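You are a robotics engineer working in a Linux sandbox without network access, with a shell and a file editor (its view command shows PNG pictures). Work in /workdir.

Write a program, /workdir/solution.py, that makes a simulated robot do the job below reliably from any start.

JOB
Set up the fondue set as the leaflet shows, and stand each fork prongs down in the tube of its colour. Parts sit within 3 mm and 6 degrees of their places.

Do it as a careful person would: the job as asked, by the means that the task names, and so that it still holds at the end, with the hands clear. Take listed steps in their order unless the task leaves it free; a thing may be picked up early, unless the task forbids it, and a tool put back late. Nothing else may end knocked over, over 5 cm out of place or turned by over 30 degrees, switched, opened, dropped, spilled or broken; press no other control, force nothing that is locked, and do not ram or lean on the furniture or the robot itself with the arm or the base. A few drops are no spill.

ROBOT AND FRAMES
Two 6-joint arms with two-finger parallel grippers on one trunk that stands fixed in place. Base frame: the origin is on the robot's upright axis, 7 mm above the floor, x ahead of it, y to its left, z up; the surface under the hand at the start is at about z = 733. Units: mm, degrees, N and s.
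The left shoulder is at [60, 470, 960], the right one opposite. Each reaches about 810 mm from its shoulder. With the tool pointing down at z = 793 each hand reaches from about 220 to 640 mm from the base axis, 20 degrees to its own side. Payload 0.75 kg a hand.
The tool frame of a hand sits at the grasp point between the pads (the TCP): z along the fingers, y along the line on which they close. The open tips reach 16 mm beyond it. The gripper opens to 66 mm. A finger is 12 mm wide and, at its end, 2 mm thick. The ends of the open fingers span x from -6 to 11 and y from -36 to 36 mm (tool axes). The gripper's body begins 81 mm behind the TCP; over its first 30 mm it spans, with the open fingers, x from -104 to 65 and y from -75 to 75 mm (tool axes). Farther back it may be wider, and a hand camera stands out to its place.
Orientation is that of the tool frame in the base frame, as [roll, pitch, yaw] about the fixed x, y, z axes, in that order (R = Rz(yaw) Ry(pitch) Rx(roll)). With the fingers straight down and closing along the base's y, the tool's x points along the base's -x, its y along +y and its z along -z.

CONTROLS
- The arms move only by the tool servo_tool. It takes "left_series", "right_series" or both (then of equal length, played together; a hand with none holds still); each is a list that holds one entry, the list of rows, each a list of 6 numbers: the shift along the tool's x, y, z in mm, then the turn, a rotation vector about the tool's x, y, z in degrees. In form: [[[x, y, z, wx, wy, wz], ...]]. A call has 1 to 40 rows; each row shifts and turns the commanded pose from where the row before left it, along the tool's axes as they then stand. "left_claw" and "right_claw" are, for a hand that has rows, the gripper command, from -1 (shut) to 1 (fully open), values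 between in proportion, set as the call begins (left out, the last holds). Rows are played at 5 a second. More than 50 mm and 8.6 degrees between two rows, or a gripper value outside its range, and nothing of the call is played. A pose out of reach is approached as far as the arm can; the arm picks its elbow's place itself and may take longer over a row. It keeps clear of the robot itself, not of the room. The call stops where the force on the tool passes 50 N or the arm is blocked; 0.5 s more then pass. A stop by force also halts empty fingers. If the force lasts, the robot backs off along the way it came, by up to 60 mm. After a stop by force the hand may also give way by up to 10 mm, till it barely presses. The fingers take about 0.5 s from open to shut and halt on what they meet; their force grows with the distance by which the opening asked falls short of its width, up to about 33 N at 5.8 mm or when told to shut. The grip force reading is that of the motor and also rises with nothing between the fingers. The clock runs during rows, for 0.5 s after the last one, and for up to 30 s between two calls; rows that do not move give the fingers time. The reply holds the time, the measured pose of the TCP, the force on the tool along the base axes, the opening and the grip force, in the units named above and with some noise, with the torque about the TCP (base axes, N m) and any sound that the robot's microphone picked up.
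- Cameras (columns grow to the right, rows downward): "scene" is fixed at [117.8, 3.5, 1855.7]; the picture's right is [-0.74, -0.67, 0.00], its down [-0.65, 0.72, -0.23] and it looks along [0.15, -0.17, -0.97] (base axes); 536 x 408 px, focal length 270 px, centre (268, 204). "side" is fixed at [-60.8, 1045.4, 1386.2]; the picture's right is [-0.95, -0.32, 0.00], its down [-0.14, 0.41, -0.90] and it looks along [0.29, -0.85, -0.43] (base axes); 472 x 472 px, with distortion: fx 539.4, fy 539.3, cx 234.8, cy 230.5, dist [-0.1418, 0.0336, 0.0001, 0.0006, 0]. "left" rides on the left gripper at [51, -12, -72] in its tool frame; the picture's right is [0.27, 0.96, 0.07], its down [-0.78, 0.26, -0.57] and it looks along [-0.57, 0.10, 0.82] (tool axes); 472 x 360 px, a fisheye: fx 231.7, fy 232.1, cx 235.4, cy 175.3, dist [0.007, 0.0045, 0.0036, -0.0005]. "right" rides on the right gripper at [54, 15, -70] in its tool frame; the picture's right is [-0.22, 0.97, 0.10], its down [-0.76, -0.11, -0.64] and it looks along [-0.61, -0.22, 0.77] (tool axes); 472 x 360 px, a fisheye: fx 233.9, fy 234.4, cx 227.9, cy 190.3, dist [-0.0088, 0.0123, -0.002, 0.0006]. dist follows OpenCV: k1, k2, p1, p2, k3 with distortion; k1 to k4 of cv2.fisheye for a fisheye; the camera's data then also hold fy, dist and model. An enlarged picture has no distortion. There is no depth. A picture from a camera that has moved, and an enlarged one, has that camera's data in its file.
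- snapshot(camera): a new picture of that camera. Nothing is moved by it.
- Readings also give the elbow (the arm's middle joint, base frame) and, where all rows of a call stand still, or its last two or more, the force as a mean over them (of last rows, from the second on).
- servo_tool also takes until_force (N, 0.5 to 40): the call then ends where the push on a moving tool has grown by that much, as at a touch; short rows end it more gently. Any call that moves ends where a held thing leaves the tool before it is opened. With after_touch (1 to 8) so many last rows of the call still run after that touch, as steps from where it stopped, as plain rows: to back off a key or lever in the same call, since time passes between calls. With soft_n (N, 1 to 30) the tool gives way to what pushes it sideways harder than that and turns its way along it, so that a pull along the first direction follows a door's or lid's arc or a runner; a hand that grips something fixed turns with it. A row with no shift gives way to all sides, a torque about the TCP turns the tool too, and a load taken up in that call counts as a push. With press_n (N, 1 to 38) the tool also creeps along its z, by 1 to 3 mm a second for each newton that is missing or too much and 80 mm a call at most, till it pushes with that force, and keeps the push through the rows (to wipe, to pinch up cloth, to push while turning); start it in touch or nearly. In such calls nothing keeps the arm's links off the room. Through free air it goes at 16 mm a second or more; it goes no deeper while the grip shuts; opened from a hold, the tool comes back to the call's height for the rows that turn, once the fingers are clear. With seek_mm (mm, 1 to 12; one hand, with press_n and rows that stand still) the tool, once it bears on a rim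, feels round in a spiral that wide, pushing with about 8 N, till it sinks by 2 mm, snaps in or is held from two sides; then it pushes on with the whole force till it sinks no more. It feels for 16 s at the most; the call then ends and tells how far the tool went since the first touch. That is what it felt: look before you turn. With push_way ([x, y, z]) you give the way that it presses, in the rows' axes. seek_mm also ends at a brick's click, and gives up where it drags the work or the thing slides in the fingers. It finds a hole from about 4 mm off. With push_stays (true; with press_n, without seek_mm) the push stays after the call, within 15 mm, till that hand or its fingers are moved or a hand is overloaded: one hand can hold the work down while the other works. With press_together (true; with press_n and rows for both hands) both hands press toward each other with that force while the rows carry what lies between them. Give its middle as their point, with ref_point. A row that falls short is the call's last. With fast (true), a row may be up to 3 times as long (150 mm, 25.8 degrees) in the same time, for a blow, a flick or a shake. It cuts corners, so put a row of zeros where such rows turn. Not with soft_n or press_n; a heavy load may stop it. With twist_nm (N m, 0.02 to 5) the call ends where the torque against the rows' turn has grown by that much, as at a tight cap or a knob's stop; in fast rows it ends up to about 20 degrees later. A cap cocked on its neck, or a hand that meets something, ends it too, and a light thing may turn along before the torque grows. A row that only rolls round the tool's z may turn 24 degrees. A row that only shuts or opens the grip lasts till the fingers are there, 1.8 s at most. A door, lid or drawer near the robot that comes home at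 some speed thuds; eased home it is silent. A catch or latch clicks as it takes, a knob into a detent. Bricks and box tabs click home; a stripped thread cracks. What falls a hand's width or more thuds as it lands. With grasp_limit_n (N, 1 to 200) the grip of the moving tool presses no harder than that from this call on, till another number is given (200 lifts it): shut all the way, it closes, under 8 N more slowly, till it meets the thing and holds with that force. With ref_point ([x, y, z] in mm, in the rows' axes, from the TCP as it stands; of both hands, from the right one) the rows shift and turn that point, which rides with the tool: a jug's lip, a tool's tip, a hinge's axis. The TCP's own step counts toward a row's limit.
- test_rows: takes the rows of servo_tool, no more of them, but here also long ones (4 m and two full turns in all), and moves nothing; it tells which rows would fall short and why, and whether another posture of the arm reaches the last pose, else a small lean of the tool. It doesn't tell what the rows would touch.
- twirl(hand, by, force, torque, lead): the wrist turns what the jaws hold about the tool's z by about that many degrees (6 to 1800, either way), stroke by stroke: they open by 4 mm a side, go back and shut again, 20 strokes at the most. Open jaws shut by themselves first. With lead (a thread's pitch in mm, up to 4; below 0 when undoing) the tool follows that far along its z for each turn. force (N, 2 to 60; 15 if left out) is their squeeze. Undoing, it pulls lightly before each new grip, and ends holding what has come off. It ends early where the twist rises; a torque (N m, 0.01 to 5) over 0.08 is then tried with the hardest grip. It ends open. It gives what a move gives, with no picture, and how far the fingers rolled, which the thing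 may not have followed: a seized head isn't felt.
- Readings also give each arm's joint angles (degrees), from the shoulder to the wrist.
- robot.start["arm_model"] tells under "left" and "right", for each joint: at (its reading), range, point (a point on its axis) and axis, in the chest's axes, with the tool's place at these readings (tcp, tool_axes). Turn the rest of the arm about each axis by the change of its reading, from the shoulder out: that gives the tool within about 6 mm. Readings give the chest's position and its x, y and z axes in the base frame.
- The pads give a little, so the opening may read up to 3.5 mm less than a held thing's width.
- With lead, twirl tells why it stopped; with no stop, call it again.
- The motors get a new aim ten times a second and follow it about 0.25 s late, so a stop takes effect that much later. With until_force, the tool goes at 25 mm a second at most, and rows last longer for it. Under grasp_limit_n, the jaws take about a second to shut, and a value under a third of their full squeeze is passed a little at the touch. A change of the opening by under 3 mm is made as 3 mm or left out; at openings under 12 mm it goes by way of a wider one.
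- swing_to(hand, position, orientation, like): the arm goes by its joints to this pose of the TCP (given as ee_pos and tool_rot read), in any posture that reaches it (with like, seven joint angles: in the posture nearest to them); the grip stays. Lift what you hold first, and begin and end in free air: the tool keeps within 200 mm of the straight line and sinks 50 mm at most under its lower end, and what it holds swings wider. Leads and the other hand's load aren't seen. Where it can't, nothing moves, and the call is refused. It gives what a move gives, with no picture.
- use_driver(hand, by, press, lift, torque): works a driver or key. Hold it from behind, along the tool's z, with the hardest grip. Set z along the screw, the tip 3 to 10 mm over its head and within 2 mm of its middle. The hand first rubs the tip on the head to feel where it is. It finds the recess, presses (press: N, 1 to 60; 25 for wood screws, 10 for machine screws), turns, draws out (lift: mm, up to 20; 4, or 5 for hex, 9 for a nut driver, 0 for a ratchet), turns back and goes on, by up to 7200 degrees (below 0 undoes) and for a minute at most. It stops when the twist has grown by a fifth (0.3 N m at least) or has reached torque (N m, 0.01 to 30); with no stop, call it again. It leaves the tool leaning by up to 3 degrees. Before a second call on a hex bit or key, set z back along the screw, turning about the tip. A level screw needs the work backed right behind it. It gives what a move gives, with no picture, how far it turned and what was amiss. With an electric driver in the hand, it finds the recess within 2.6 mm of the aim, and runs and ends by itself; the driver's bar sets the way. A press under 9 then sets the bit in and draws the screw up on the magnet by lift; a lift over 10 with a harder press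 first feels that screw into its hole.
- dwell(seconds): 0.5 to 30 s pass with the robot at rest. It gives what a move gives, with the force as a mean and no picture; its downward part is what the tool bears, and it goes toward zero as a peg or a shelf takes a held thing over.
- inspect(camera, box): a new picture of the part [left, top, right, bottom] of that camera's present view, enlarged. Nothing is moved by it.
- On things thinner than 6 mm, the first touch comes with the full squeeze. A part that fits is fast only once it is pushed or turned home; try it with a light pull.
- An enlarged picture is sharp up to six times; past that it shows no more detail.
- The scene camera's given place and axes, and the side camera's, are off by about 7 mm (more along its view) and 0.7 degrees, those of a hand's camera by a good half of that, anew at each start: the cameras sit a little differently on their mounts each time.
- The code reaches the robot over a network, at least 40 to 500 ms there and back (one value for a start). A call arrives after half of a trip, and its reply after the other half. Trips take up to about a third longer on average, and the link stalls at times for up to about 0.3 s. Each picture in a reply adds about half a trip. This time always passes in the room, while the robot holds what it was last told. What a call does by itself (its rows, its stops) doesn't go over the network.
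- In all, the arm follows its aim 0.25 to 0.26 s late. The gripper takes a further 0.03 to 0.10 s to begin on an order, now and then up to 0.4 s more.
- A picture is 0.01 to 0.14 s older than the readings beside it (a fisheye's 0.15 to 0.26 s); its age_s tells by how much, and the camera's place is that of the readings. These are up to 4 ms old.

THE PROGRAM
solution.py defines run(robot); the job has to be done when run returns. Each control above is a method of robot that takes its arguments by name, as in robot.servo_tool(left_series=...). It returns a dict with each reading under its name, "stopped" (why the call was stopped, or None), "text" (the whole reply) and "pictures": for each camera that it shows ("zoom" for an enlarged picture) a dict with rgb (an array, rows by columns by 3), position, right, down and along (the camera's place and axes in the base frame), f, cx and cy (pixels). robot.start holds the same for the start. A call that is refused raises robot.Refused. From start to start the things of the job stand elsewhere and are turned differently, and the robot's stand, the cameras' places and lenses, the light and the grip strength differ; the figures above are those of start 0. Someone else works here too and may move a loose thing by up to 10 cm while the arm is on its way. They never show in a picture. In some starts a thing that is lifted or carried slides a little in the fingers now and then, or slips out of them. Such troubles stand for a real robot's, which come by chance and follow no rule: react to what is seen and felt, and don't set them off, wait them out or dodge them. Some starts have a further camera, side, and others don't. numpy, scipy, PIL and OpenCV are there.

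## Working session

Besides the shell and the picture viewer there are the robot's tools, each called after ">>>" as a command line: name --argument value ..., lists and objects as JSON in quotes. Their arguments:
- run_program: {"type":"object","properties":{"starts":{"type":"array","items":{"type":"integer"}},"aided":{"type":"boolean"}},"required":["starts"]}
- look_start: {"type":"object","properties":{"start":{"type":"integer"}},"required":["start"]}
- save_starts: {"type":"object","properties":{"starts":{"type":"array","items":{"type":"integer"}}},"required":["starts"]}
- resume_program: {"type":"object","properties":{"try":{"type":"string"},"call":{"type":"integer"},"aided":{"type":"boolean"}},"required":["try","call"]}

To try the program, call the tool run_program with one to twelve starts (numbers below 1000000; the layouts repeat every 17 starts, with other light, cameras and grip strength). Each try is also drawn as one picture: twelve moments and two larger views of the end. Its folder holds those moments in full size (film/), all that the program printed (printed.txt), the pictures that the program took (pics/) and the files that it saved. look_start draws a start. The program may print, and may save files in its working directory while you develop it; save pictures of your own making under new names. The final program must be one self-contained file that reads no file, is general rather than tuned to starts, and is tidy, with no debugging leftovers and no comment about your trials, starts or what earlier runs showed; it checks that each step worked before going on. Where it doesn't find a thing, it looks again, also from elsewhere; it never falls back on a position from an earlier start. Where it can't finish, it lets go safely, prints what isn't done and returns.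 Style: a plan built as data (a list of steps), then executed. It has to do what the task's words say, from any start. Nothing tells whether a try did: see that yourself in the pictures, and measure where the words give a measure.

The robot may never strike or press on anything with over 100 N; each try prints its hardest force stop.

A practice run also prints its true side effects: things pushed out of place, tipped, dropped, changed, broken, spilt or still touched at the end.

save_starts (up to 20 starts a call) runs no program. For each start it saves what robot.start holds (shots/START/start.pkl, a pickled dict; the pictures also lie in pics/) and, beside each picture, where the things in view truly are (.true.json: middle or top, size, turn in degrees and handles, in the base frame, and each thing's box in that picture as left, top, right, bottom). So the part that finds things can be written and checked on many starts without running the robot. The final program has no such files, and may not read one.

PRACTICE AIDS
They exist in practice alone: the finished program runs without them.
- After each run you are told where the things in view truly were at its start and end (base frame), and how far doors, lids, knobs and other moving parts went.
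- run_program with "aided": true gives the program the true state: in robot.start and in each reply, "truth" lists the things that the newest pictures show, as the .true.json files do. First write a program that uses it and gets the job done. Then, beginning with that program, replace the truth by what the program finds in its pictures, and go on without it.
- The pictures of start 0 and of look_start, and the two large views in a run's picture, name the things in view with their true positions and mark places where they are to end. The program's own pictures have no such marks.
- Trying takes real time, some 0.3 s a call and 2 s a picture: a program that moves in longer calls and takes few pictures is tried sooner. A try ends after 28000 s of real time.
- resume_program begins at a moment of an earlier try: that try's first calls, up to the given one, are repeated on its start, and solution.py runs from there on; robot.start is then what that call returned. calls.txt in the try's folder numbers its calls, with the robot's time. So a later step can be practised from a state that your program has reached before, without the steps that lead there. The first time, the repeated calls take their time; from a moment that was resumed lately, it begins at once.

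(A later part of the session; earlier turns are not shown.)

```bash
cd /workdir && cat src/d_view.py src/e_belief.py src/f_top.py
```

```text
# ---------------------------------------------------------------------------
# Pictures: projecting edges into them and measuring where the edges lie
# ---------------------------------------------------------------------------

def camera_pose(picture):
    axes = np.c_[picture["right"], picture["down"], picture["along"]]
    u, _, v = np.linalg.svd(axes)
    return pose(picture["position"], u @ v)


class Image:
    """A picture without distortion; its axes may be turned against those of its camera."""

    def __init__(self, picture, turned=np.eye(4)):
        self.rgb = np.ascontiguousarray(picture["rgb"])
        self.f = float(picture["f"])
        self.centre = np.array([picture["cx"], picture["cy"]], float) - 0.5
        self.turned = turned
        self.size = np.array(self.rgb.shape[1::-1])
        self.tones = np.log(self.rgb.astype(np.float32) + 30)
        self.blurred = {}

    def smooth(self, sigma):
        if sigma not in self.blurred:
            self.blurred[sigma] = cv2.GaussianBlur(self.tones, (0, 0), sigma)
        return self.blurred[sigma]

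    def maps(self):
        return edge_maps(self.smooth(0.8), 1)

    def pixels(self, points):
        return points[..., :2] / np.maximum(points[..., 2:], 1e-3) * self.f + self.centre

    def contains(self, pixels, border=2):
        return ((pixels >= border) & (pixels <= self.size - 1 - border)).all(-1)

    def colours(self, points):
        pixels = self.pixels(points)
        x, y = np.round(pixels[self.contains(pixels)]).astype(int).T
        return self.tones[y, x]

    def normals(self, points, tangents):
        """Unit normals of the projected edges, and the pixels that a millimetre of edge covers."""
        along = (tangents[:, :2] - points[:, :2] / points[:, 2:] * tangents[:, 2:]) / points[:, 2:] * self.f
        length = np.linalg.norm(along, axis=1)
        return np.c_[-along[:, 1], along[:, 0]] / np.maximum(length, 1e-9)[:, None], length

    def edges_across(self, pixels, normals, reach, blur, keep=4):
        """The offsets along each normal at which edges lie, and their strengths from 0 to 1."""
        stride = max(0.5, 0.6 * blur)
        offsets = np.arange(-math.ceil(reach / stride) - 2, math.ceil(reach / stride) + 3) * stride
        tangents = np.c_[normals[:, 1], -normals[:, 0]]
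        line = pixels[:, None] + offsets[None, :, None] * normals[:, None]
        side = 1.2 * blur * tangents[:, None]
        strips = [cv2.remap(self.smooth(blur), (line + k * side).astype(np.float32), None, cv2.INTER_CUBIC,
                            borderMode=cv2.BORDER_REPLICATE) for k in (-1, 0, 1)]
        across = np.linalg.norm(np.gradient(sum(strips) / 3, stride, axis=1), axis=2)
        along = np.linalg.norm(strips[2] - strips[0], axis=2) / (2.4 * blur)
        before, here, after = across[:, :-2], across[:, 1:-1], across[:, 2:]
        contrast = (np.maximum(here - 1.5 * along[:, 1:-1], 0) * math.hypot(blur, 0.8)) ** 2
        strength = contrast / (contrast + 0.05 ** 2) * (0.7 + 0.3 * contrast / (contrast + 0.2 ** 2))
        strength *= (here > before) & (here >= after) & self.contains(line[:, 1:-1], 1)
        peak = offsets[1:-1] + stride * 0.5 * (before - after) / np.minimum(before - 2 * here + after, -1e-9)
        best = np.argsort(-strength * np.exp(-0.5 * (offsets[1:-1] / reach) ** 2), axis=1)[:, :keep]
        strength = np.take_along_axis(strength, best, 1)
        return np.where(strength > 0, np.take_along_axis(peak, best, 1), 0), strength


DIRECTIONS = 12     # of edges
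SEEN = 0.38         # the share of its edges by which a thing counts as seen


def edge_maps(tones, slack):
    """For each edge direction, how well each pixel serves as such an edge, at half the picture's size."""
    gx, gy = cv2.Scharr(tones, -1, 1, 0, scale=1 / 32), cv2.Scharr(tones, -1, 0, 1, scale=1 / 32)
    xx, yy, xy = (sum(cv2.split(product)) for product in (gx * gx, gy * gy, gx * gy))
    power = np.hypot(xx - yy, 2 * xy)
    angle = 0.5 * np.arctan2(2 * xy, xx - yy)
    ridge = power / (cv2.dilate(power, np.ones((3, 3))) + 1e-9)
    strength = 255 * power / (power + 0.04 ** 2) * ridge
    kernel = cv2.getStructuringElement(cv2.MORPH_ELLIPSE, (2 * slack + 1,) * 2)
    maps = []
    for k in range(DIRECTIONS):
        fit = np.cos(angle - np.float32(k * np.pi / DIRECTIONS)) ** 2
        fit *= fit * fit
        single = cv2.dilate((strength * fit * fit).astype(np.uint8), kernel)
        maps.append(cv2.GaussianBlur(single, (0, 0), 1.2)[::2, ::2].astype(np.uint16))
    return maps


def match_edges(maps, pixels, normals, low, size):
    """The mean edge response of at most 250 points, shifted from low on in steps of two pixels."""
    total = np.zeros(size[::-1], np.uint16)
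    bins = np.round(np.arctan2(normals[:, 1], normals[:, 0]) / np.pi * DIRECTIONS).astype(int) % DIRECTIONS
    height, width = maps[0].shape
    for (x, y), k in zip(np.round((pixels + low) / 2).astype(int).tolist(), bins.tolist()):
        x0, y0, x1, y1 = max(x, 0), max(y, 0), min(x + size[0], width), min(y + size[1], height)
        if x0 < x1 and y0 < y1:
            total[y0 - y:y1 - y, x0 - x:x1 - x] += maps[k][y0:y1, x0:x1]
    return total.astype(np.float32) / (255 * max(len(pixels), 1))


def peaks(response, count, radius):
    """The highest cells of a map that lie this far apart, each with its value."""
    found = []
    for _ in range(count):
        row, column = map(int, np.unravel_index(response.argmax(), response.shape))
        found.append(((row, column), float(response[row, column])))
        cv2.circle(response, (column, row), radius, -1.0, -1)
    return found


def some(count, most):
    return np.unique(np.linspace(0, count - 1, min(count, most)).astype(int))


@dataclass
class Fit:
    """A shape's pose in the axes of a picture, and what the edges tell about a step from there."""
    at: np.ndarray
    score: float = 0.0
    length: float = 0.0
    information: np.ndarray = None
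    pull: np.ndarray = None

    @property
    def good(self):
        return self.score > SEEN

    @property
    def hidden(self):
        """Whether too little of the shape would show to tell anything."""
        return self.length < 40


class Sighting:
    """One shape in one picture, behind the shapes that may hide it (each with its pose and a margin)."""

    def __init__(self, image, shape, screens=()):
        self.image, self.shape, self.screens = image, shape, screens

    def scale(self, at):
        """Pixels per millimetre."""
        return self.image.f / max(apply(at, self.shape.middle)[2], 60.0)

    def in_view(self, at, points):
        """The indices of those points of the shape that lie in the picture and behind nothing else."""
        seen = apply(at, points)
        keep = np.flatnonzero((seen[:, 2] > 15) & self.image.contains(self.image.pixels(seen)))
        for shape, place, margin in self.screens:
            back = inverse(place)
            keep = keep[~shape.hides(apply(back, seen[keep]), back[:3, 3], margin)]
        return keep

    def edges(self, at, pitch=4.0):
        """The visible edge points, their tangents, edge numbers, and the share of pitch that each covers."""
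        eye, spacing = inverse(at)[:3, 3], pitch / self.scale(at)
        points, tangents, numbers = self.shape.outline(eye, spacing)
        keep = self.in_view(at, points)
        keep = keep[~self.shape.hides(points[keep], eye)]
        stretch = self.image.normals(apply(at, points[keep]), tangents[keep] @ at[:3, :3].T)[1]
        return points[keep], tangents[keep], numbers[keep], np.minimum(1, stretch * spacing / pitch)

    def slopes(self, at, points, tangents):
        """The edge points' pixels and normals, and how a step of the shape moves them along the normals."""
        seen = apply(at, points)
        normals = self.image.normals(seen, tangents @ at[:3, :3].T)[0]
        slope = np.c_[normals, -(normals * seen[:, :2]).sum(1) / seen[:, 2]] * self.image.f / seen[:, 2:] @ at[:3, :3]
        return self.image.pixels(seen), normals, np.c_[slope, np.radians(np.cross(points, slope))]

    def fit(self, expected, covariance, tries=5):
        """The best fit among the poses that the covariance allows."""
        points, tangents, _, cover = self.edges(expected, 8.0)
        if cover.sum() < 5:
            return Fit(expected)
        slopes = self.slopes(expected, points, tangents)[2]
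        doubt = float(np.sqrt(np.percentile(((slopes @ covariance) * slopes).sum(1), 98)))
        if doubt < 2.5:
            return self.settle(expected, expected, covariance, doubt + 0.7)
        starts = self.guesses(expected, covariance, points[cover > 0.4], tangents[cover > 0.4],
                              tries if doubt < 25 else 2 * tries)
        fits = [self.settle(start, expected, covariance, 3.5) for start in starts]
        surprise = [self.surprise(fit, expected, covariance) for fit in fits]
        return max(zip(fits, surprise), key=lambda pair: pair[0].score - 0.003 * pair[1])[0]

    @staticmethod
    def surprise(fit, expected, covariance):
        off = unstep(inverse(expected) @ fit.at)
        return float(off @ np.linalg.solve(covariance + 0.1 ** 2 * np.eye(6), off))

    def guesses(self, expected, covariance, points, tangents, keep):
        """Poses drawn from the covariance, each slid over the picture to where its edges match best."""
        if len(points) < 5:
            return [expected]
        chosen = some(len(points), 160)
        points, tangents, image = points[chosen], tangents[chosen], self.image
        middle = points[np.argmin(np.linalg.norm(points - points.mean(0), axis=1))]
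        seen = apply(expected, middle)
        across = np.c_[np.eye(2), -seen[:2] / seen[2]] * image.f / seen[2] @ expected[:3, :3]
        moves = np.c_[across, np.radians(np.cross(middle, across))]
        spot = moves @ covariance @ moves.T + 2.0 * np.eye(2)
        gain = covariance @ moves.T @ np.linalg.inv(spot)
        values, vectors = np.linalg.eigh(covariance - gain @ moves @ covariance)
        root = vectors * np.sqrt(np.maximum(values, 0))
        bend = np.sqrt(np.percentile(((self.slopes(expected, points, tangents)[2] @ root) ** 2).sum(1), 90))
        draws = np.random.default_rng(0).normal(size=(int(np.clip(2 * bend ** 2, 1, 150)), 6))
        draws[0] = 0
        reach = 2 * np.ceil(np.clip(1.7 * np.sqrt(np.diag(spot)), 2, 90)).astype(int)
        shifts = np.stack(np.meshgrid(*(np.arange(-r, r + 1, 2) for r in reach)), -1)
        penalty = 0.004 * ((shifts @ np.linalg.inv(spot)) * shifts).sum(-1)
        found = []
        for draw in draws:
            at = expected @ step(root @ draw)
            pixels, normals, _ = self.slopes(at, points, tangents)
            response = match_edges(image.maps, pixels, normals, -reach, tuple(reach + 1)) - penalty
            for peak, value in peaks(response, 4, 3):
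                found.append((value - 0.002 * draw @ draw, at, image.pixels(apply(at, middle)) + shifts[peak]))
        starts, traces = [], []
        for _, at, aim in sorted(found, key=lambda entry: -entry[0])[:4 * keep]:
            for _ in range(3):
                at = at @ step(gain @ (aim - image.pixels(apply(at, middle))))
            pixels, normals, _ = self.slopes(at, points, tangents)
            if all(np.percentile(np.abs(((pixels - other) * normals).sum(1)), 80) > 2.5 for other in traces):
                starts.append(at)
                traces.append(pixels)
        return starts[:keep]

    def settle(self, at, expected, covariance, slack):
        """Draws the shape onto the edges near it, with a tolerance in pixels that shrinks by rounds."""
        finest = max(0.9, 0.25 * self.scale(at))
        rounds = [s for s in slack * 0.65 ** np.arange(6) if s > 1.1 * finest] + [finest] * 2
        for sigma in rounds:
            points, tangents, numbers, cover = self.edges(at)
            if cover.sum() < 8:
                return Fit(at)
            pixels, normals, slopes = self.slopes(at, points, tangents)
            offsets, strength = self.image.edges_across(pixels, normals, 2.5 * sigma + 1, 0.8)
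            back, move = unstep(inverse(at) @ expected), np.zeros(6)
            for _ in range(4):
                near = strength * np.exp(-0.5 * ((offsets - (slopes @ move)[:, None]) / sigma) ** 2)
                shares = near / (near.sum(1, keepdims=True) + 0.15) * cover[:, None]
                # The points of one edge share its errors, so a long edge counts for less than their sum.
                crowd = np.bincount(numbers, shares.sum(1))[numbers]
                weights = shares / ((0.6 * sigma) ** 2 + crowd * (0.25 * finest) ** 2)[:, None]
                information = slopes.T @ (slopes * weights.sum(1)[:, None])
                pull = slopes.T @ (weights * offsets).sum(1)
                move = back + covariance @ np.linalg.solve(np.eye(6) + information @ covariance,
                                                           pull - information @ back)
            at = at @ step(move)
        score = float(near.max(1) @ cover / cover.sum()) / self.shape.clarity
        return Fit(at, score, 4.0 * cover.sum() / self.scale(at), information, pull - information @ move)


# ---------------------------------------------------------------------------
# What is believed about every pose, and how surely
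# ---------------------------------------------------------------------------

class Belief:
    """A Kalman filter over small corrections to all frames."""

    def __init__(self):
        self.mean, self.covariance = np.zeros(0), np.zeros((0, 0))

    def allot(self, count):
        first = len(self.mean)
        self.mean, self.covariance = np.pad(self.mean, (0, count)), np.pad(self.covariance, (0, count))
        return slice(first, first + count)

    def fade(self, index, covariance, keep=0.0):
        """Keeps this share of what is known about these corrections; the rest is drawn anew."""
        self.mean[index] *= keep
        self.covariance[index, :] *= keep
        self.covariance[:, index] *= keep
        self.covariance[index, index] += (1 - keep ** 2) * covariance

    @staticmethod
    def link(frame, other):
        """How the corrections move a frame against another, along the axes of the first."""
        return adjoint(inverse(frame.pose)) @ (frame.slopes() - other.slopes())

    def doubt(self, frame, other):
        link = self.link(frame, other)
        return link @ self.covariance @ link.T

    def absorb(self, frame, other, at, information, pull=np.zeros(6)):
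        """Takes in a measurement which says that the frame has the pose at in the other frame."""
        prior = self.mean.copy()
        for _ in range(3):
            link = self.link(frame, other)
            off = unstep(inverse(other.pose @ at) @ frame.pose) + link @ (prior - self.mean)
            spill = self.covariance @ link.T
            gain = spill @ np.linalg.inv(np.eye(6) + information @ link @ spill)
            self.mean = prior + gain @ (pull - information @ off)
        self.covariance -= gain @ information @ spill.T
        self.covariance = (self.covariance + self.covariance.T) / 2


class Frame:
    """A pose within a parent frame (or the base frame), with its correction in the belief."""

    def __init__(self, belief, parent=None, local=HERE, covariance=np.zeros((6, 6))):
        self.belief, self.index = belief, belief.allot(6)
        self.put(parent, local, covariance)

    def put(self, parent, local, covariance):
        self.parent, self.nominal = parent, local
        self.belief.fade(self.index, covariance)

    def loosen(self, covariance):
        carry = adjoint(step(self.belief.mean[self.index] / 2))
        self.belief.covariance[self.index, self.index] += carry @ covariance @ carry.T

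    @property
    def local(self):
        return self.nominal @ step(self.belief.mean[self.index])

    @property
    def pose(self):
        return self.parent.pose @ self.local if self.parent else self.local

    def slopes(self):
        slopes = self.parent.slopes() if self.parent else np.zeros((6, len(self.belief.mean)))
        slopes[:, self.index] += adjoint(self.pose @ step(-self.belief.mean[self.index] / 2))
        return slopes


class Thing(Frame):
    """A part or an obstacle. It has no parent for as long as its place isn't known."""

    def __init__(self, belief, kind, colour=None):
        super().__init__(belief)
        self.kind, self.colour = kind, colour
        self.name = f"{colour} {kind.name}" if colour else kind.name
        self.seated = False
        self.missed = []        # the places at which it was sought in vain

    def misses_at(self, place):
        return sum(norm(apply(place, self.shape.middle) - spot) < 12 for spot in self.missed)

    def lose(self):
        self.missed, self.parent, self.seated = [self.middle], None, False

    @property
    def located(self):
        return self.parent.located if isinstance(self.parent, Thing) else self.parent is not None

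    @property
    def shape(self):
        return self.kind.shape

    @property
    def middle(self):
        return apply(self.pose, self.shape.middle)


# ---------------------------------------------------------------------------
# The table from above: where each kind of thing may lie
# ---------------------------------------------------------------------------

AREA = np.array([[130.0, -740.0], [820.0, 600.0]])      # the part of the table that the arms reach
NEAR_EDGE = 215.0                                       # nearer than this there is hardly any table
DOWNWARD = turn(0, 180)


def tile_boxes(picture, height):
    """Boxes of the overhead picture that cover the table at about a pixel per millimetre."""
    grid = np.stack(np.meshgrid(*(np.arange(a, b + 1, 30) for a, b in AREA.T), [height]), -1).reshape(-1, 3)
    seen, whole = apply(inverse(camera_pose(picture)), grid), Image(picture)
    pixels = whole.pixels(seen)
    pixels = pixels[whole.contains(pixels, 0)]
    size = whole.size * max(1 / 5.5, whole.f / np.median(seen[:, 2]))
    low, high = pixels.min(0), pixels.max(0)
    counts = np.ceil((high - low - 0.06 * size) / (0.94 * size)).astype(int)
    corners = itertools.product(*map(np.linspace, low, high - size, counts))
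    return [[*map(float, corner), *map(float, corner + size)] for corner in map(np.array, corners)
            if (np.abs(pixels - corner - size / 2) < 0.47 * size).all(1).any()]


def join_tiles(whole, tiles, eye, height):
    """One picture from the place of the camera that looks straight down."""
    f, (x, y) = eye[2, 3] - height, eye[:2, 3]
    cx, cy = x - AREA[0, 0], AREA[1, 1] - y
    size = (int(AREA[1, 0] - AREA[0, 0]) + 360, int(AREA[1, 1] - AREA[0, 1]))
    turned = pose(rotation=eye[:3, :3].T @ DOWNWARD[:3, :3])
    rays = turned[:3, :3] @ np.linalg.inv([[f, 0, cx - 0.5], [0, f, cy - 0.5], [0, 0, 1]])
    total = np.full((size[1], size[0], 4), 1e-9, np.float32)
    for picture in [whole, *tiles]:
        rows, columns = (np.minimum(np.arange(n), np.arange(n)[::-1]) for n in picture["rgb"].shape[:2])
        weight = np.clip((np.minimum.outer(rows, columns) - 1) / 12, 0, 1) * (1e-4 if picture is whole else 1)
        lens = np.array([[picture["f"], 0, picture["cx"] - 0.5], [0, picture["f"], picture["cy"] - 0.5], [0, 0, 1]])
        layers = np.dstack([picture["rgb"] * weight[..., None], weight]).astype(np.float32)
        total += cv2.warpPerspective(layers, lens @ rays, size, flags=cv2.INTER_LINEAR | cv2.WARP_INVERSE_MAP)
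    rgb = np.clip(total[..., :3] / total[..., 3:] + 0.5, 0, 255).astype(np.uint8)
    return Image(dict(rgb=rgb, f=f, cx=cx, cy=cy), turned)


class TopSearch:
    """Slides and turns the level edges of a shape over the table, each at its own height."""

    def __init__(self, image):
        self.image, self.maps = image, edge_maps(image.smooth(0.9), 2)
        self.corner = shift(AREA[0, 0], AREA[1, 1]) @ DOWNWARD
        self.size = tuple(((AREA[1] - AREA[0] + [100, 0]) // 2).astype(int).tolist())
        self.cells = apply(self.corner, np.stack(np.meshgrid(*map(np.arange, self.size), [0]), -1)[:, :, 0] * 2)

    def level_maps(self, table, height):
        plane = (table @ shift(z=height) @ self.corner)[:3, [0, 1, 3]] * [2, 2, 1]
        lens = np.c_[np.eye(2) * self.image.f, self.image.centre] / 2
        warp, size = np.r_[lens, [UP]] @ plane, (self.size[0] + 80, self.size[1])
        return [cv2.warpPerspective(m, warp, size, flags=cv2.INTER_LINEAR | cv2.WARP_INVERSE_MAP) for m in self.maps]

    @staticmethod
    def template(shape, rest):
        """The level edges that show from above; short edges get more than their share of the points."""
        back = inverse(rest)
        eyes = [apply(back, polar(r, a, 5000)[:3, 3]) for r, a in ((1, 0), (900, 10), (900, 130), (900, 250))]
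        points, tangents, numbers = shape.outline(eyes[0], 1.5)
        keep = ~np.any([shape.hides(points, eye) for eye in eyes], 0) & (np.abs(tangents @ rest[2, :3]) < 0.3)
        shares = np.cumsum(keep / np.sqrt(np.bincount(numbers)[numbers]))
        chosen = np.searchsorted(shares, spread(keep.sum(), 2.0) * shares[-1])
        return apply(rest, points[chosen]), tangents[chosen] @ rest[:3, :3].T

    def candidates(self, table, shape, anchor, rest, yaws, weights, count):
        """The best poses on the table (given in the picture's axes), with a weight for each place of the anchor."""
        points, tangents = self.template(shape, rest)
        levels = np.round(points[:, 2] / 7)
        groups = [(levels == n, self.level_maps(table, points[levels == n, 2].mean())) for n in np.unique(levels)]
        anchor = apply(rest, anchor)
        best, best_yaw = np.zeros(weights.shape, np.float32), np.zeros(weights.shape)
        for yaw in yaws:
            spin = (DOWNWARD @ turn(2, yaw))[:3, :3]
            pixels, normals = (points - anchor) @ spin[:2].T, tangents @ spin[[1, 0]].T * [-1, 1]
            response = sum(match_edges(maps, pixels[g], normals[g], 0, self.size) * np.float32(g.mean())
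                           for g, maps in groups)
            best_yaw[response > best] = yaw
            best = np.maximum(best, response)
        return [flat(*self.cells[peak], best_yaw[peak]) @ shift(*-anchor[:2]) @ rest
                for peak, value in peaks(best * weights, count, 5) if value > 0.1]


def chroma(tones):
    return np.stack([tones[..., 0] - tones[..., 1], (tones[..., 0] + tones[..., 1]) / 2 - tones[..., 2]], -1)


def likeness(tones, grey, colour):
    """From 0 to 1, how much more these tones resemble a colour than the other colours, wood or grey."""
    references = np.array([COLOURS[colour], *(v for k, v in COLOURS.items() if k != colour), (0.18, 0.4), (0, 0)])
    distances = ((chroma(tones - grey)[..., None, :] - references) ** 2).sum(-1)
    shares = np.exp((distances.min(-1, keepdims=True) - distances) / 0.06)
    return shares[..., 0] / shares.sum(-1)
```

```bash
cd /workdir && cat src/g_arm.py
```

```text
# ---------------------------------------------------------------------------
# The arms: kinematics, the shape of a hand, and moves that allow for soft joints
# ---------------------------------------------------------------------------

UPPER_ARM, UPPER_BEND, FOREARM, WRIST = 305.8, 11.27, 300.0, 199.7
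JOINT_AXES = (2, 1, 1, 2, 1, 2)
JOINT_LIMITS = np.array([[-130, -65, 28, -160, 12, -166], [130, 67, 160, 160, 118, 166]])
JOINT_COMFORT = np.array([[-70, -35, 55, -70, 35, -115], [70, 52, 135, 70, 95, 115]])
TOLERANCES = np.array([0.5, 0.5, 0.8, 0.45, 0.45, 0.45])    # of a fine move, along and round the base axes

# By how many degrees the joints trail their commands.
DROOP = np.array([0, -0.11, 0, 0, 0, 0])
FRICTION = np.array([0.2, 0.54, 0.22, 0.1, 0.15, 0.15])
SAG = np.array([0, 0.145, 0.073, 0.55, 0.3, 0])             # for each N m of the arm's own weight
COMPLIANCE = np.array([0.7, 0.68, 0.5, 2.0, 0.6, 9.2])      # for each N m of a load


def chain(q):
    """The frames of the six joints and of the tool, from the shoulder."""
    links = (turn(2, q[0]), turn(1, q[1] + UPPER_BEND), shift(z=UPPER_ARM) @ turn(1, q[2] - UPPER_BEND),
             shift(z=FOREARM) @ turn(2, q[3]), turn(1, q[4]), turn(2, q[5]), shift(z=WRIST))
    return np.array(list(itertools.accumulate(links, np.matmul)))


def solve(tools):
    """Joint angles for tool poses given from the shoulder; out of reach, the elbow is straight."""
    wrist = tools[..., :3, 3] - WRIST * tools[..., :3, 2]
    heading, out = np.arctan2(wrist[..., 1], wrist[..., 0]), np.hypot(wrist[..., 0], wrist[..., 1])
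    cosine = np.clip(((wrist ** 2).sum(-1) - UPPER_ARM ** 2 - FOREARM ** 2) / (2 * UPPER_ARM * FOREARM), -1, 1)
    elbow = np.arccos(cosine)
    lean = np.arctan2(out, wrist[..., 2]) - np.arctan2(FOREARM * np.sin(elbow), UPPER_ARM + FOREARM * cosine)
    ahead = np.stack([np.cos(heading), np.sin(heading), 0 * heading], -1)
    c, s = np.cos(lean + elbow)[..., None], np.sin(lean + elbow)[..., None]
    m = np.stack([c * ahead - s * UP, np.cross(UP, ahead), s * ahead + c * UP], -2) @ tools[..., :3, :3]
    q = [heading, lean, elbow, np.arctan2(m[..., 1, 2], m[..., 0, 2]), np.arccos(np.clip(m[..., 2, 2], -1, 1)),
         np.arctan2(m[..., 2, 1], -m[..., 2, 0])]
    return np.degrees(np.stack(q, -1)) + [0, -UPPER_BEND, UPPER_BEND, 0, 0, 0]


def strain(q, slack=0.0):
    """Zero in easy postures, 4 for each joint at its limit, and infinite beyond that and the slack."""
    over = np.maximum((q[..., None, :] - JOINT_COMFORT) / (JOINT_LIMITS - JOINT_COMFORT), 0).max(-2)
    allowed = ((q >= JOINT_LIMITS[0] - slack) & (q <= JOINT_LIMITS[1] + slack)).all(-1)
    return np.where(allowed, 4 * (over ** 2).sum(-1), np.inf)


def burden(q, mass):
    """Zero until the arm stretches so far that its shoulder has hardly the strength to lift it and its load."""
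    upper, fore, roll, pitch = np.radians([q[..., 1] + UPPER_BEND, q[..., 1] + q[..., 2], q[..., 3], q[..., 4]])
    elbow = UPPER_ARM * np.sin(upper)
    wrist = elbow + FOREARM * np.sin(fore)
    outward = np.sin(fore) * np.cos(pitch) + np.cos(fore) * np.sin(pitch) * np.cos(roll)
    torque = 0.00981 * (0.96 * elbow + 1.56 * wrist + 90 * outward + mass * (wrist + WRIST * outward + 30))
    return 1.6 * np.maximum(torque - 10.7, 0) ** 4


def torques(frames, point, mass, joints=6):
    """The torques with which the first joints bear a mass at a point."""
    levers = (np.cross(point - frames[:6, :3, 3], UP) * frames[range(6), :3, JOINT_AXES]).sum(1)
    return 0.00981 * mass * levers * (np.arange(6) < joints)


HAND_BODY = (Wedge((-76, -22, 35, -75, 75), (-101, -22, 35, -75, 75)),
             Wedge((-101, -36, 30, -30, 30), (-150, -32, 30, -30, 30)),
             Wedge((-81, -110, -36, -28, 28), (-140, -110, -36, -28, 28)),
             Wedge((-62, 35, 68, -30, 30), (-105, 35, 72, -30, 30)))
ARM_RADIUS = 45.0
HAND = Shape(*HAND_BODY, Round(HERE, -WRIST - 30, -150, ARM_RADIUS))
LINK = Shape(Round(HERE, -FOREARM - 40, 0, ARM_RADIUS))
MOUNT = Shape(Block((-300, -640, 700), (180, 640, 831)), *[Round(shift(60, y), 831, 1000, 80) for y in (-470, 470)])


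def finger_wedges(opening, tip, root, edges=()):
    """The two fingers between a section at their tip and one further back."""
    return [Wedge(*[(z, x0, x1, sign * (opening / 2 + y0), sign * (opening / 2 + y1))
                    for z, x0, x1, y0, y1 in (tip, root)], edges) for sign in (-1, 1)]


def seen_fingers(opening):
    """The fingers' ends as the camera on the same hand sees their edges."""
    return Shape(*finger_wedges(opening, (14.94, -1.24, 8.81, -0.16, 1.48), (-30, -18, 17.5, 4.54, 21.6),
                                ((0, 4), (1, 5), (2, 6), (0, 1))))


@functools.lru_cache(None)
def whole_fingers(opening):
    middle = (-30, -18, 21, 3.5, 21.6)
    return Shape(*finger_wedges(opening, (FINGER_TIP, -2.7, 8.7, 0, 1.8), middle),
                 *finger_wedges(opening, middle, (-76, -25, 30, 4, 25)))


@functools.lru_cache(None)
def hand_points(opening):
    """Points on a hand, each with the room that it should be given."""
    solids = whole_fingers(opening).solids
    points = np.vstack([solid.surface(7 if solid in solids[:2] else 17) for solid in solids + HAND_BODY])
    return points, np.clip(0.15 * (FINGER_TIP - 8 - points[:, 2]), 0, 6)


class Trouble(Exception):
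    """A step didn't go as planned."""


class NoWay(Trouble):
    """An arm can't get somewhere, and hasn't moved."""


class Friction:
    """For each joint, a filter of the middle and the half width of its lag, beyond what the model gives."""

    def __init__(self):
        self.mean, self.covariance = np.zeros((6, 2)), np.tile(np.diag([0.15, 0.1]) ** 2, (6, 1, 1))

    @property
    def plausible(self):
        """Whether the lag is no more than friction and load can explain."""
        return np.abs(self.mean).sum(1).max() < 1.5

    def loosen(self, middle, width):
        self.covariance[:, 0, 0] += np.square(middle)
        self.covariance[:, 1, 1] += np.square(width)

    def lag(self, slack):
        return self.mean[:, 0] + slack * self.mean[:, 1]

    def spill(self, slack):
        return self.covariance[:, 0] + slack[:, None] * self.covariance[:, 1]

    def variance(self, slack):
        return (self.spill(slack) * np.c_[np.ones(6), slack]).sum(1)

    def learn(self, slack, miss, noise):
        spill = self.spill(slack)
        gain = spill * ((np.abs(slack) > 0.9) / (self.variance(slack) + noise ** 2))[:, None]
        self.mean += gain * miss[:, None]
        self.covariance -= gain[:, :, None] * spill[:, None]


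class Arm:
    """One arm. As a frame, it is the tool's pose by the joint readings and their believed offsets."""

    def __init__(self, robot, belief, side):
        self.robot, self.belief, self.side = robot, belief, side
        self.sign = 1 if side == "left" else -1
        self.shoulder = shift(60, 470 * self.sign, 960)
        self.base = Frame(belief, None, self.shoulder, loose((8, 8, 2.5, 0.15, 0.15, 0.15)))
        self.offsets = belief.allot(6)
        belief.fade(self.offsets, np.diag([1.2, 0.5, 0.5, 3, 3, 3.5]) ** 2)
        self.wobble = loose((0.25, 0.25, 0.25, 0.08, 0.08, 0.08))
        self.hand = Frame(belief, self, HERE, self.wobble)
        self.joints, self.opening, self.claw, self.held, self.mass = np.zeros(6), WIDEST, WIDEST, None, 0.0
        self.note(robot.start)
        self.lens = robot.start["pictures"][side]
        mount = inverse(self.shoulder @ chain(self.joints)[-1]) @ camera_pose(self.lens)
        self.camera = Frame(belief, self.hand, mount, loose((3, 3, 5, 0.5, 0.5, 0.5)))
        self.command, self.slack, self.friction = self.joints.copy(), np.zeros(6), Friction()
        self.parked, self.settled = False, True
        self.haste = 1.0            # the share of its full speed at which it travels
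        self.source = None          # the frame in which, and the pose at which, it took up what it holds
        self.ceiling = -np.inf      # the height from which the hand came straight down to where it is

    def note(self, reply):
        """Takes the readings out of a reply."""
        rotation = Rotation.from_euler("xyz", reply[self.side + "_tool_rot"], degrees=True).as_matrix()
        self.note_tool(pose(reply[self.side + "_ee_pos"], rotation))
        self.opening = reply[self.side + "_opening"]

    def note_tool(self, tool):
        joints = solve(inverse(self.shoulder) @ tool)
        self.belief.fade(self.hand.index, self.wobble, math.exp(-norm(joints - self.joints) / 20))
        self.joints = joints

    def frames(self):
        return self.base.pose @ chain(self.joints + self.belief.mean[self.offsets])

    @property
    def pose(self):
        return self.frames()[-1]

    @property
    def empty(self):
        """Whether the fingers have shut on nothing."""
        return self.opening < 1.2

    @property
    def pace(self):
        """The millimetres that it travels in a row."""
        return 36 * self.haste / (1 + 0.3 * bool(self.held) + 5 * self.mass)

    def slopes(self):
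        slopes = self.base.slopes()
        slopes[:, self.offsets] = np.transpose([adjoint(f)[:, 3 + k] for f, k in zip(self.frames(), JOINT_AXES)])
        return slopes

    def joints_for(self, tools):
        """The readings at which the hand truly has these poses."""
        return solve(inverse(self.base.pose) @ tools @ inverse(self.hand.local)) - self.belief.mean[self.offsets]

    def allows(self, path):
        """Which postures are about within the joints' limits, or at least no farther beyond them than it is now."""
        low, high = np.minimum(JOINT_LIMITS[0] - 6, self.joints - 2), np.maximum(JOINT_LIMITS[1] + 6, self.joints + 2)
        return ((path >= low) & (path <= high)).all(-1)

    def tool_at(self, joints):
        return self.base.pose @ chain(joints + self.belief.mean[self.offsets])[-1] @ self.hand.local

    def links_at(self, tools):
        """Points along the middle of the forearm and the wrist, for these poses of the hand."""
        heading, lean = np.radians(self.joints_for(tools)[..., :2] + [0, UPPER_BEND]).T
        elbows = self.shoulder[:3, 3] + UPPER_ARM * np.c_[np.sin(lean) * np.cos(heading),
                                                          np.sin(lean) * np.sin(heading), np.cos(lean)]
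        wrists = tools[:, :3, 3] - WRIST * tools[:, :3, 2]
        return np.concatenate([np.linspace(elbows, wrists, 10, axis=1), (wrists + 35 * tools[:, :3, 2])[:, None]], 1)

    def body(self):
        """The fingers, the hand and the forearm, as shapes with their poses."""
        return [(whole_fingers(round(self.opening)), self.hand.pose), (HAND, self.hand.pose), (LINK, self.frames()[3])]

    def claim(self):
        """The room that the other arm leaves to this one: with a load, it may still go up or down."""
        heights = (-90, -45, 0, 45) if self.held else (0,)
        return [(shape, shift(z=z) @ place) for shape, place in self.body() for z in heights]

    def fisheye(self, points):
        """The pixels of the hand's camera at which points of the base frame show."""
        seen = apply(inverse(self.camera.pose), points)
        angle = np.arctan2(np.hypot(seen[:, 0], seen[:, 1]), seen[:, 2])
        return unit(seen[:, :2]) * angle[:, None] * self.lens["f"] + [self.lens["cx"], self.lens["cy"]]

    def faces(self, points):
        """Which points, given in the tool's frame, lie in the field of the hand's camera."""
        pixels, size = self.fisheye(apply(self.hand.pose, points)), self.lens["rgb"].shape[1::-1]
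        return ((pixels > 50) & (pixels < np.subtract(size, 50))).all(1)

    def lag(self, q, slack):
        """How far the command stands ahead of joints that are pushed forward (slack 1), back (-1) or not at all."""
        frames = chain(q)
        elbow, wrist, tool = frames[2, :3, 3], frames[4, :3, 3], frames[-1]
        own = (torques(frames, elbow / 2, 0.8, 2) + torques(frames, (elbow + wrist) / 2, 1.1, 3)
               + torques(frames, wrist + 90 * tool[:3, 2], 1.0))
        load = torques(frames, apply(tool @ self.held.local, self.held.shape.middle), self.mass) if self.held else 0
        friction = FRICTION + 0.07 * abs(own) + 0.3 * COMPLIANCE * abs(load)
        return DROOP + SAG * own + COMPLIANCE * load + slack * friction + self.friction.lag(slack)

    def load(self, mass):
        """Tells the arm what it bears from now on."""
        before, self.mass = self.lag(self.joints, self.slack), mass
        change = self.lag(self.joints, self.slack) - before
        self.friction.loosen(0.4 * change, 0.1 * change)

    def swing(self, tool):
        """Goes by the joints to a pose as the readings give it."""
        q = solve(inverse(self.shoulder) @ tool)
        like = np.insert(q * [-self.sign, 1, 1, -self.sign, 1, -self.sign], 2, 0)
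        angles = Rotation.from_matrix(tool[:3, :3]).as_euler("xyz", degrees=True)
        reply = self.robot.swing_to(hand=self.side, position=tool[:3, 3].tolist(), orientation=angles.tolist(),
                                    like=like.tolist())
        self.command, self.slack, self.friction, self.settled = q, np.sign(q - self.joints), Friction(), False
        self.note(reply)
        if reply["stopped"]:
            self.command = self.joints
            raise Trouble(f"the {self.side} arm was stopped ({reply['stopped']})")

    def regain(self):
        """Swings to where it is, which makes the command known again after a move that was cut short."""
        self.friction = Friction()
        self.command = self.joints + self.lag(self.joints, np.zeros(6))
        with contextlib.suppress(Trouble, self.robot.Refused):
            self.swing(self.shoulder @ chain(self.command)[-1])
        self.slack = np.zeros(6)

    def play(self, commands, **options):
        """Sends joint commands as rows; a long step between two of them is split."""
        tools = [chain(self.command)[-1]]
        for before, after in zip([self.command, *commands], commands):
            distance, angle = gap(tools[-1], chain(after)[-1])
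            count = int(max(distance / 45, angle / 7.5)) + 1
            tools += [chain(q)[-1] for q in np.linspace(before, after, count + 1)[1:]]
        moves = [inverse(a) @ b for a, b in zip(tools, tools[1:])]
        rows = [np.r_[move[:3, 3], to_rotvec(move)].tolist() for move in moves]
        options[self.side + "_claw"], self.settled = 2 * self.claw / WIDEST - 1, False
        for first in range(0, len(rows), 40):
            reply = self.robot.servo_tool(**{self.side + "_series": [rows[first:first + 40]]}, **options)
            self.note(reply)
            if reply["stopped"] or "out of reach" in reply["text"]:
                self.haste = 0.7
                self.regain()
                raise Trouble(f"the {self.side} arm was stopped ({reply['stopped'] or 'out of reach'})")
        self.command = commands[-1]
        if self.held and self.empty:
            raise Trouble(f"the {self.held.name} has left the {self.side} hand")

    def follow(self, path, free=True):
        """Moves through joint readings, one for each row. In free air this teaches the friction
        of all joints; near a touch, only that of a shoulder that lifts."""
        slacks = np.clip(np.diff([self.joints, *path], axis=0) / 0.02, -1, 1)
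        commands = [q + self.lag(q, slack) for q, slack in zip(path, slacks)]
        if np.abs(slacks[0] - self.slack)[:3].max() > 0.6:
            commands.insert(0, self.joints + self.lag(self.joints, 0.8 * slacks[0]))
        far = 1 - math.exp(-norm(path[-1] - self.joints) / 30)
        self.friction.loosen(0.04 + 0.1 * far, 0.01 + 0.03 * far)
        self.parked = False
        self.play(commands)
        self.slack = slacks[-1]
        telling = self.slack if free else np.minimum(self.slack, 0) * [0, 1, 0, 0, 0, 0]
        self.friction.learn(telling, self.command - self.joints - self.lag(self.joints, self.slack), 0.12 + 0.15 * far)

    def straight(self, tool, pace=12.0, by_way_of=()):
        """Moves the hand in straight lines to a pose, by about so many millimetres a row."""
        corners, tools = [self.hand.pose, *by_way_of, tool], []
        for start, end in zip(corners, corners[1:]):
            distance, angle = gap(start, end)
            tools += [blend(start, end, share) for share in eased(int(max(distance / pace, angle / 3)) + 1)]
        path = self.joints_for(np.array(tools))
        if not self.allows(path).all():
            raise NoWay(f"the {self.side} arm can't go straight there")
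        self.follow(path)

    def creep(self, tool, point, prices, free):
        """A short move that brings a point of the hand to its place. The three large joints never stop
        just where they should, so each one moves only if that is worth its price."""
        wanted, spot = self.joints_for(tool) - self.joints, apply(self.hand.pose, point)
        effects = np.transpose([np.r_[np.radians(np.cross(f[:3, k], spot - f[:3, 3])), f[:3, k]]
                                for f, k in zip(self.frames(), JOINT_AXES)]) / TOLERANCES[:, None]
        options, lifting = [], 25 * (self.mass * burden(self.joints, self.mass) > 1.3)
        for moving in itertools.product((False, True), repeat=3):
            used, change = np.array([*moving, True, True, True]), np.zeros(6)
            change[used] = np.linalg.lstsq(effects[:, used], effects @ wanted, rcond=None)[0]
            price = np.dot(moving, prices) + lifting * (change[1] < 0)
            options.append((norm(effects @ (change - wanted)) ** 2 + price, moving, change))
        change = min(options, key=lambda option: option[:2])[2]
        self.follow(self.joints + eased(int(gap(self.hand.pose, tool)[0] / 3) + 1)[:, None] * change, free)

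    def offset(self, tool, point):
        """How far a point of the hand is from where it would be at this pose."""
        return apply(self.hand.pose, point) - apply(tool, point)

    def hover(self, tool, point, height, tolerance, rounds=8, free=True):
        """Comes to rest at a height over a pose, within the tolerance sideways."""
        for prices in np.outer(1.3 ** np.arange(rounds), (1.8, 1.0, 3.0)):
            off = self.offset(tool, point)
            way = off[2] - height
            if norm(off[:2]) < tolerance and abs(way) < 1.5 and gap(self.hand.pose, tool)[1] < 0.6 + 0.6 * tolerance:
                break
            short = way if abs(way) < 1.2 else 0.15 * way * (way > 10)
            self.creep(shift(z=height + short) @ tool, point, prices, free)

    def ease(self, tool, point, tolerance):
        """Slides a load along what it rests on: the aim leads by more and more until friction gives way."""
        aim = self.hand.pose
        for _ in range(6):
            off = self.offset(tool, point)[:2]
            if norm(off) < tolerance or norm(self.offset(aim, point)) > 5:
                break
            aim = shift(*-0.75 * off) @ aim
            self.creep(aim, point, (0, 1000, 1000), False)

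    def sink(self, tool, point, floor=0.0):
        """Goes down to a height over a pose, or until it bears lightly on something; returns the height."""
        height, stalls, stride = self.offset(tool, point)[2], 0, 4.5
        while height > floor + 0.9 and stalls < 2:
            aim = max(height - stride, floor) - 2.5 * stalls
            self.creep(shift(z=aim) @ tool, point, (9, 0, 18), False)
            before, height = height, self.offset(tool, point)[2]
            if before - height < 0.3 * (before - aim):
                stalls += 1
            else:
                stalls, stride = 0, min(stride + 1.5, 10)
        if stalls:
            self.relax()
        return height

    def relax(self):
        """Stops pushing."""
        self.follow([self.joints], free=False)

    def grip(self, opening, rows=3, **options):
        self.claw = float(np.clip(opening, 0, WIDEST))
        self.play([self.command] * rows, **options)


def eased(count):
    """Shares of a way, one for each row, that begin and end gently."""
    if count < 3:
        return np.arange(1, count + 1) / count
    speeds = np.minimum(np.minimum(np.arange(count + 2), np.arange(count + 2)[::-1]) + 0.6, 2.6)
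    return np.cumsum(speeds) / speeds.sum()
```

```bash
cd /workdir && cat src/h_world.py
```

```text
# ---------------------------------------------------------------------------
# The world: all things, and looking at them
# ---------------------------------------------------------------------------

@dataclass
class Shot:
    """A picture, the frame of its camera, and the arm that carries the camera."""
    image: Image
    camera: Frame
    arm: Arm = None

    @property
    def back(self):
        """The base frame in the picture's axes."""
        return inverse(self.camera.pose @ self.image.turned)


def upright_at(place, point):
    """Level axes at a point of a thing that has this pose, in the thing's own frame."""
    return inverse(place) @ shift(*apply(place, point))


class World:
    def __init__(self, robot):
        self.robot, self.belief = robot, Belief()
        self.table = Frame(self.belief, None, shift(z=733), loose((0, 0, 8, 0.03, 0.03, 0)))
        self.overview = robot.start["pictures"]["scene"]
        self.overhead = Frame(self.belief, None, camera_pose(self.overview), loose((7, 7, 12, 0.7, 0.7, 0.7)))
        self.arms = [Arm(robot, self.belief, side) for side in ("right", "left")]
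        self.things = [Thing(self.belief, kind) for kind in (SLAB, LEAFLET, POT, RING, REST, BLOCK, COVER, CUP, TIN)]
        (self.slab, self.leaflet, self.pot, self.ring, self.rest, self.block,
         self.cover, self.cup, self.tin) = self.things
        self.forks = [Thing(self.belief, FORK, colour) for colour in COLOURS]
        self.legs = [Thing(self.belief, LEG) for _ in SOCKETS]
        self.things += self.forks + self.legs

    def others(self, thing=None):
        return [other for other in self.things if other.located and other is not thing]

    def other_arm(self, arm):
        return next(other for other in self.arms if other is not arm)

    def screens(self, shot, thing):
        """All that may hide a thing in a picture."""
        back = shot.back
        screens = [(other.shape, back @ other.pose, 0.8) for other in self.others(thing)]
        for arm in self.arms:
            if arm is shot.arm:
                screens.append((whole_fingers(round(arm.opening)), back @ arm.hand.pose, 0.5))
            elif not arm.parked:
                screens += [(shape, back @ place, 2.0) for shape, place in arm.body()]
        return screens

    def absorb(self, shot, thing, fit):
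        self.belief.absorb(thing, shot.camera, shot.image.turned @ fit.at, fit.information, fit.pull)

    @staticmethod
    def miscoloured(shot, fork, fit, screens):
        """Whether the place of a fork's cap is in view and lacks its colour."""
        tones = shot.image.colours(apply(fit.at, CAP[Sighting(shot.image, fork.shape, screens).in_view(fit.at, CAP)]))
        return len(tones) > len(CAP) / 2 and likeness(tones, 0, fork.colour).max() < 0.2

    def measure(self, shot, thing, jolt=None, news=True, margin=0.04):
        """Fits a thing to a picture; a jolt is how it may have been shifted, which has to fit better by a margin.
        A good fit is taken in if it shows such a shift, or if the view is a new one."""
        screens, expected = self.screens(shot, thing), shot.back @ thing.pose
        covariance = self.belief.doubt(thing, shot.camera)

        def best_fit(doubt):
            best = max((Sighting(shot.image, shape, screens).fit(expected, doubt)
                        for shape in (thing.shape, *thing.kind.variants)), key=lambda fit: fit.score)
            return replace(best, score=0.0) if thing.colour and self.miscoloured(shot, thing, best, screens) else best

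        fit = best_fit(covariance)
        if jolt is not None:
            shifted = best_fit(covariance + jolt)
            margin += 25 / max(shifted.length, 1) if thing is self.slab or thing.seated else 0
            lowest = apply(inverse(shot.back @ self.table.pose) @ shifted.at, thing.kind.points)[:, 2].min()
            if (shifted.good and shifted.score > fit.score + margin and lowest > -5
                    and shifted.length > max(0.6 * fit.length, 25)):
                thing.loosen(jolt)
                fit, news, covariance = shifted, True, covariance + jolt
        if fit.good and thing.kind.has_handle:
            # A round body fits however it is turned, so its handle is sought to both sides.
            sighting, twist = Sighting(shot.image, thing.shape, screens), loose((0, 0, 0, 0, 0, 8))
            turned = max((sighting.settle(fit.at @ turn(2, angle), expected, covariance + twist, 2.5)
                          for angle in (-12, -8, -4, 4, 8, 12)), key=lambda fit: fit.score)
            if (turned.score - fit.score) * fit.length > 15 and turned.length > fit.length - 15:
                thing.loosen(twist)
                fit, news = turned, True
        if fit.good and news:
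            self.absorb(shot, thing, fit)
        return fit

    def settle(self):
        """Lets the arms come to rest, since a picture is older than the readings beside it."""
        if not all(arm.settled for arm in self.arms):
            reply = self.robot.dwell(seconds=0.5)
            for arm in self.arms:
                arm.note(reply)
                arm.settled = True

    def shots(self, arm, points, most=2, widest=220):
        """Enlarged pictures from a hand's camera that cover the points."""
        self.settle()
        size, pixels = np.array(arm.lens["rgb"].shape[1::-1]), arm.fisheye(points)
        pixels = pixels[((pixels > 0) & (pixels < size)).all(1) & (np.linalg.norm(pixels - size / 2, axis=1) < 215)]
        groups = [pixels] if len(pixels) else []
        while 0 < len(groups) < most and np.ptp(groups[0], axis=0).max() > widest:
            along = groups[0][:, np.ptp(groups[0], axis=0).argmax()]
            first = along < (along.min() + along.max()) / 2
            groups = sorted([groups[0][first], groups[0][~first], *groups[1:]], key=lambda g: -np.ptp(g, axis=0).max())
        found = []
        for group in groups:
            half = np.clip(np.ptp(group, axis=0).max() / 2 + 12, 50, widest / 2 + 20)
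            middle = np.clip((group.min(0) + group.max(0)) / 2, half, size - half)
            found.append(self.enlarge(arm, [*(middle - half), *(middle + half)]))
        return found

    def zoom(self, arm, box):
        picture = self.robot.inspect(camera=arm.side, box=[float(side) for side in box])["pictures"]["zoom"]
        arm.note_tool(camera_pose(picture) @ inverse(arm.camera.nominal))
        return picture

    def enlarge(self, arm, box):
        return Shot(Image(self.zoom(arm, box)), arm.camera, arm)

    def look(self, arm, points, things, most=2):
        """Measures things (each with its jolt) round the points; returns the most telling fit of each."""
        shots = self.shots(arm, points, most)
        return {thing: max([self.measure(shot, thing, jolt) for shot in shots] or [Fit(HERE)],
                           key=lambda fit: (fit.good, fit.length)) for thing, jolt in things}

    def top_shot(self):
        """The table from the overhead camera."""
        height = self.table.pose[2, 3]
        whole = self.robot.snapshot(camera="scene")["pictures"]["scene"]
        tiles = [self.robot.inspect(camera="scene", box=box)["pictures"]["zoom"] for box in tile_boxes(whole, height)]
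        return Shot(join_tiles(whole, tiles, self.overhead.pose, height), self.overhead)

    def top_shot_by(self, arm):
        """The table as far as a hand's camera sees it."""
        self.settle()
        size = np.array(arm.lens["rgb"].shape[1::-1])
        corners = [size * (x, y) for x in (0.08, 0.44) for y in (0.03, 0.49)]
        tiles = [self.zoom(arm, [*corner, *(corner + 0.48 * size)]) for corner in corners]
        return Shot(join_tiles(tiles[0], tiles[1:], arm.camera.pose, self.table.pose[2, 3]), arm.camera, arm)

    def still_there(self, thing):
        fit = self.measure(self.top_shot(), thing, news=False)
        return fit.good or fit.hidden

    def survey(self):
        """Checks from above that the things are where they are believed to be, and searches for the others."""
        shot = self.top_shot()
        for thing in self.others():
            fit = self.measure(shot, thing, news=False)
            if thing.parent is self.table or thing.parent is self.slab and fit.length > 600:
                fit = self.measure(shot, thing, self.nudge(thing), False, 0.2 if thing.seated else 0.06)
            gone = thing.parent is self.table and not (fit.good or fit.hidden)
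            if gone or thing.misses_at(thing.pose) > 1:
                thing.parent = None
        self.search(shot, self.things)
        return shot

    def search(self, shot, things):
        lost = [thing for thing in things if thing.parent is None]
        search = TopSearch(shot.image) if lost else None
        for thing in lost:
            if thing.kind is LEG and self.block.located and not thing.missed:
                thing.put(self.block, BLOCK_HOLES[self.legs.index(thing)], loose((0.4, 0.4, 0.3, 1, 1, 0)))
            else:
                self.find(shot, search, thing)

    def nudge(self, thing, distance=5.0, angle=5.0):
        """The covariance of a push along the table."""
        lying = tilt_of(thing.pose) > 45
        return loose((distance, distance, 0, 0, 0, angle if thing.kind.period or lying else 0),
                     upright_at(thing.pose, thing.shape.middle * lying))

    def grey(self, shot):
        """The tone of the slab's top."""
        spots = [[x, y, 15] for x in range(30, 90, 10) for y in range(-80, 81, 10)]
        tones = shot.image.colours(apply(shot.back @ self.slab.pose, spots)) if self.slab.located else []
        return np.median(tones, 0) if len(tones) else np.zeros(3)

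    def weights(self, shot, search, thing):
        """How likely it is, from what else lies there and from the colour, that the anchor is over each cell."""
        cells = search.cells.reshape(-1, 3)
        weights = np.ones(len(cells))
        if thing is self.rest:
            weights *= np.linalg.norm(cells - self.ring.local[:3, 3], axis=1) < 30 if self.ring.located else 0
        else:
            eye = inverse(shot.back)[:3, 3]
            for other in self.others(thing):
                back = inverse(other.pose)
                covered = other.shape.hides(apply(back @ self.table.pose, cells), apply(back, eye), 0.0)
                weights[covered] *= 0.6 if other in (self.slab, self.rest) else 0.2
        if thing is self.leaflet and self.slab.located:
            weights *= cells[:, 0] > self.slab.local[0, 3] - 50
        if thing.colour:
            pixels = shot.image.pixels(apply(shot.back @ self.table.pose, search.cells + [0, 0, 12]))
            tones = cv2.remap(shot.image.smooth(1.5), pixels.astype(np.float32), None, cv2.INTER_LINEAR)
            weights *= likeness(tones, self.grey(shot), thing.colour).ravel()
        return weights.reshape(search.cells.shape[:2])

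    def find(self, shot, search, thing):
        """Searches the table for a thing and gives it its place."""
        kind, shape, table = thing.kind, thing.shape, shot.back @ self.table.pose
        if thing is self.block:
            shape = Shape(*shape.solids, *[Round(hole, 20, 80, 6) for leg, hole in zip(self.legs, BLOCK_HOLES)
                                           if leg.parent is thing or not (leg.parent or leg.missed)])
        sighting = Sighting(shot.image, shape, self.screens(shot, thing))
        weights = self.weights(shot, search, thing)
        pitch, fits = max(2.0, 170 / (kind.shape.radius + norm(kind.anchor - kind.shape.middle))), []
        for rest in kind.rests:
            period = kind.period if tilt_of(rest) < 45 else 360
            yaws = yaw_of(thing.local) + np.arange(-period / 2, period / 2 or 1, pitch)
            if kind is LEAFLET:
                yaws = np.arange(-135, -45, pitch)
            for place in search.candidates(table, shape, kind.anchor, rest, yaws, weights, 4):
                sigma = (25 if kind is LEAFLET else 2.5, 2.5, 8, 0.5, 0.5, pitch if period else 0)
                about = HERE if kind is LEAFLET else upright_at(place, kind.anchor)
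                fits.append((sighting.fit(table @ place, loose(sigma, about)), place, period))
        for fit, place, _ in fits:
            doubts = thing.misses_at(self.table.pose @ place) + (apply(place, shape.middle)[0] < NEAR_EDGE)
            fit.score *= 0.8 ** doubts * (fit.length > 1.5 * kind.shape.radius)
        fit, place, period = max(fits, key=lambda entry: entry[0].score, default=(Fit(HERE), HERE, 0))
        if fit.good:
            lifted, sigma = self.footing(thing, place)
            thing.put(self.table, lifted, loose((40, 40, *sigma, 20 if period else 0), upright_at(place, kind.anchor)))
            self.absorb(shot, thing, fit)

    def footing(self, thing, place):
        """The pose of a thing on what lies under it, and the doubt about its height and its tilt."""
        if thing is self.leaflet:
            return place, (3, 2, 2)
        if thing is self.ring and (not self.rest.located or gap(self.rest.local, place)[0] < 25):
            return shift(z=12) @ place, (0.3, 0.2, 0.2)
        points = apply(self.table.pose @ place, thing.kind.points)
        touched = [other for other in self.others(thing) if thing.kind.mass
                   and other.shape.distance(apply(inverse(other.pose), points)).min() < -4]
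        return (shift(z=10) @ place, (8, 8, 8)) if touched else (place, (0.2, 0.15, 0.15))

    def tube_colours(self, shot):
        """The tube that belongs to each colour."""
        rim = [polar(8.2, angle, 72)[:3, 3] for angle in range(0, 360, 20)]
        tones = [shot.image.colours(apply(shot.back @ self.slab.pose @ tube, rim)) for tube in TUBES]
        shades = np.array([chroma(np.median(t, 0) - self.grey(shot)) if len(t) else np.zeros(2) for t in tones])
        order = max(itertools.permutations(range(len(TUBES))),
                    key=lambda order: (shades[list(order)] * list(COLOURS.values())).sum())
        return {colour: TUBES[k] for colour, k in zip(COLOURS, order)}
```

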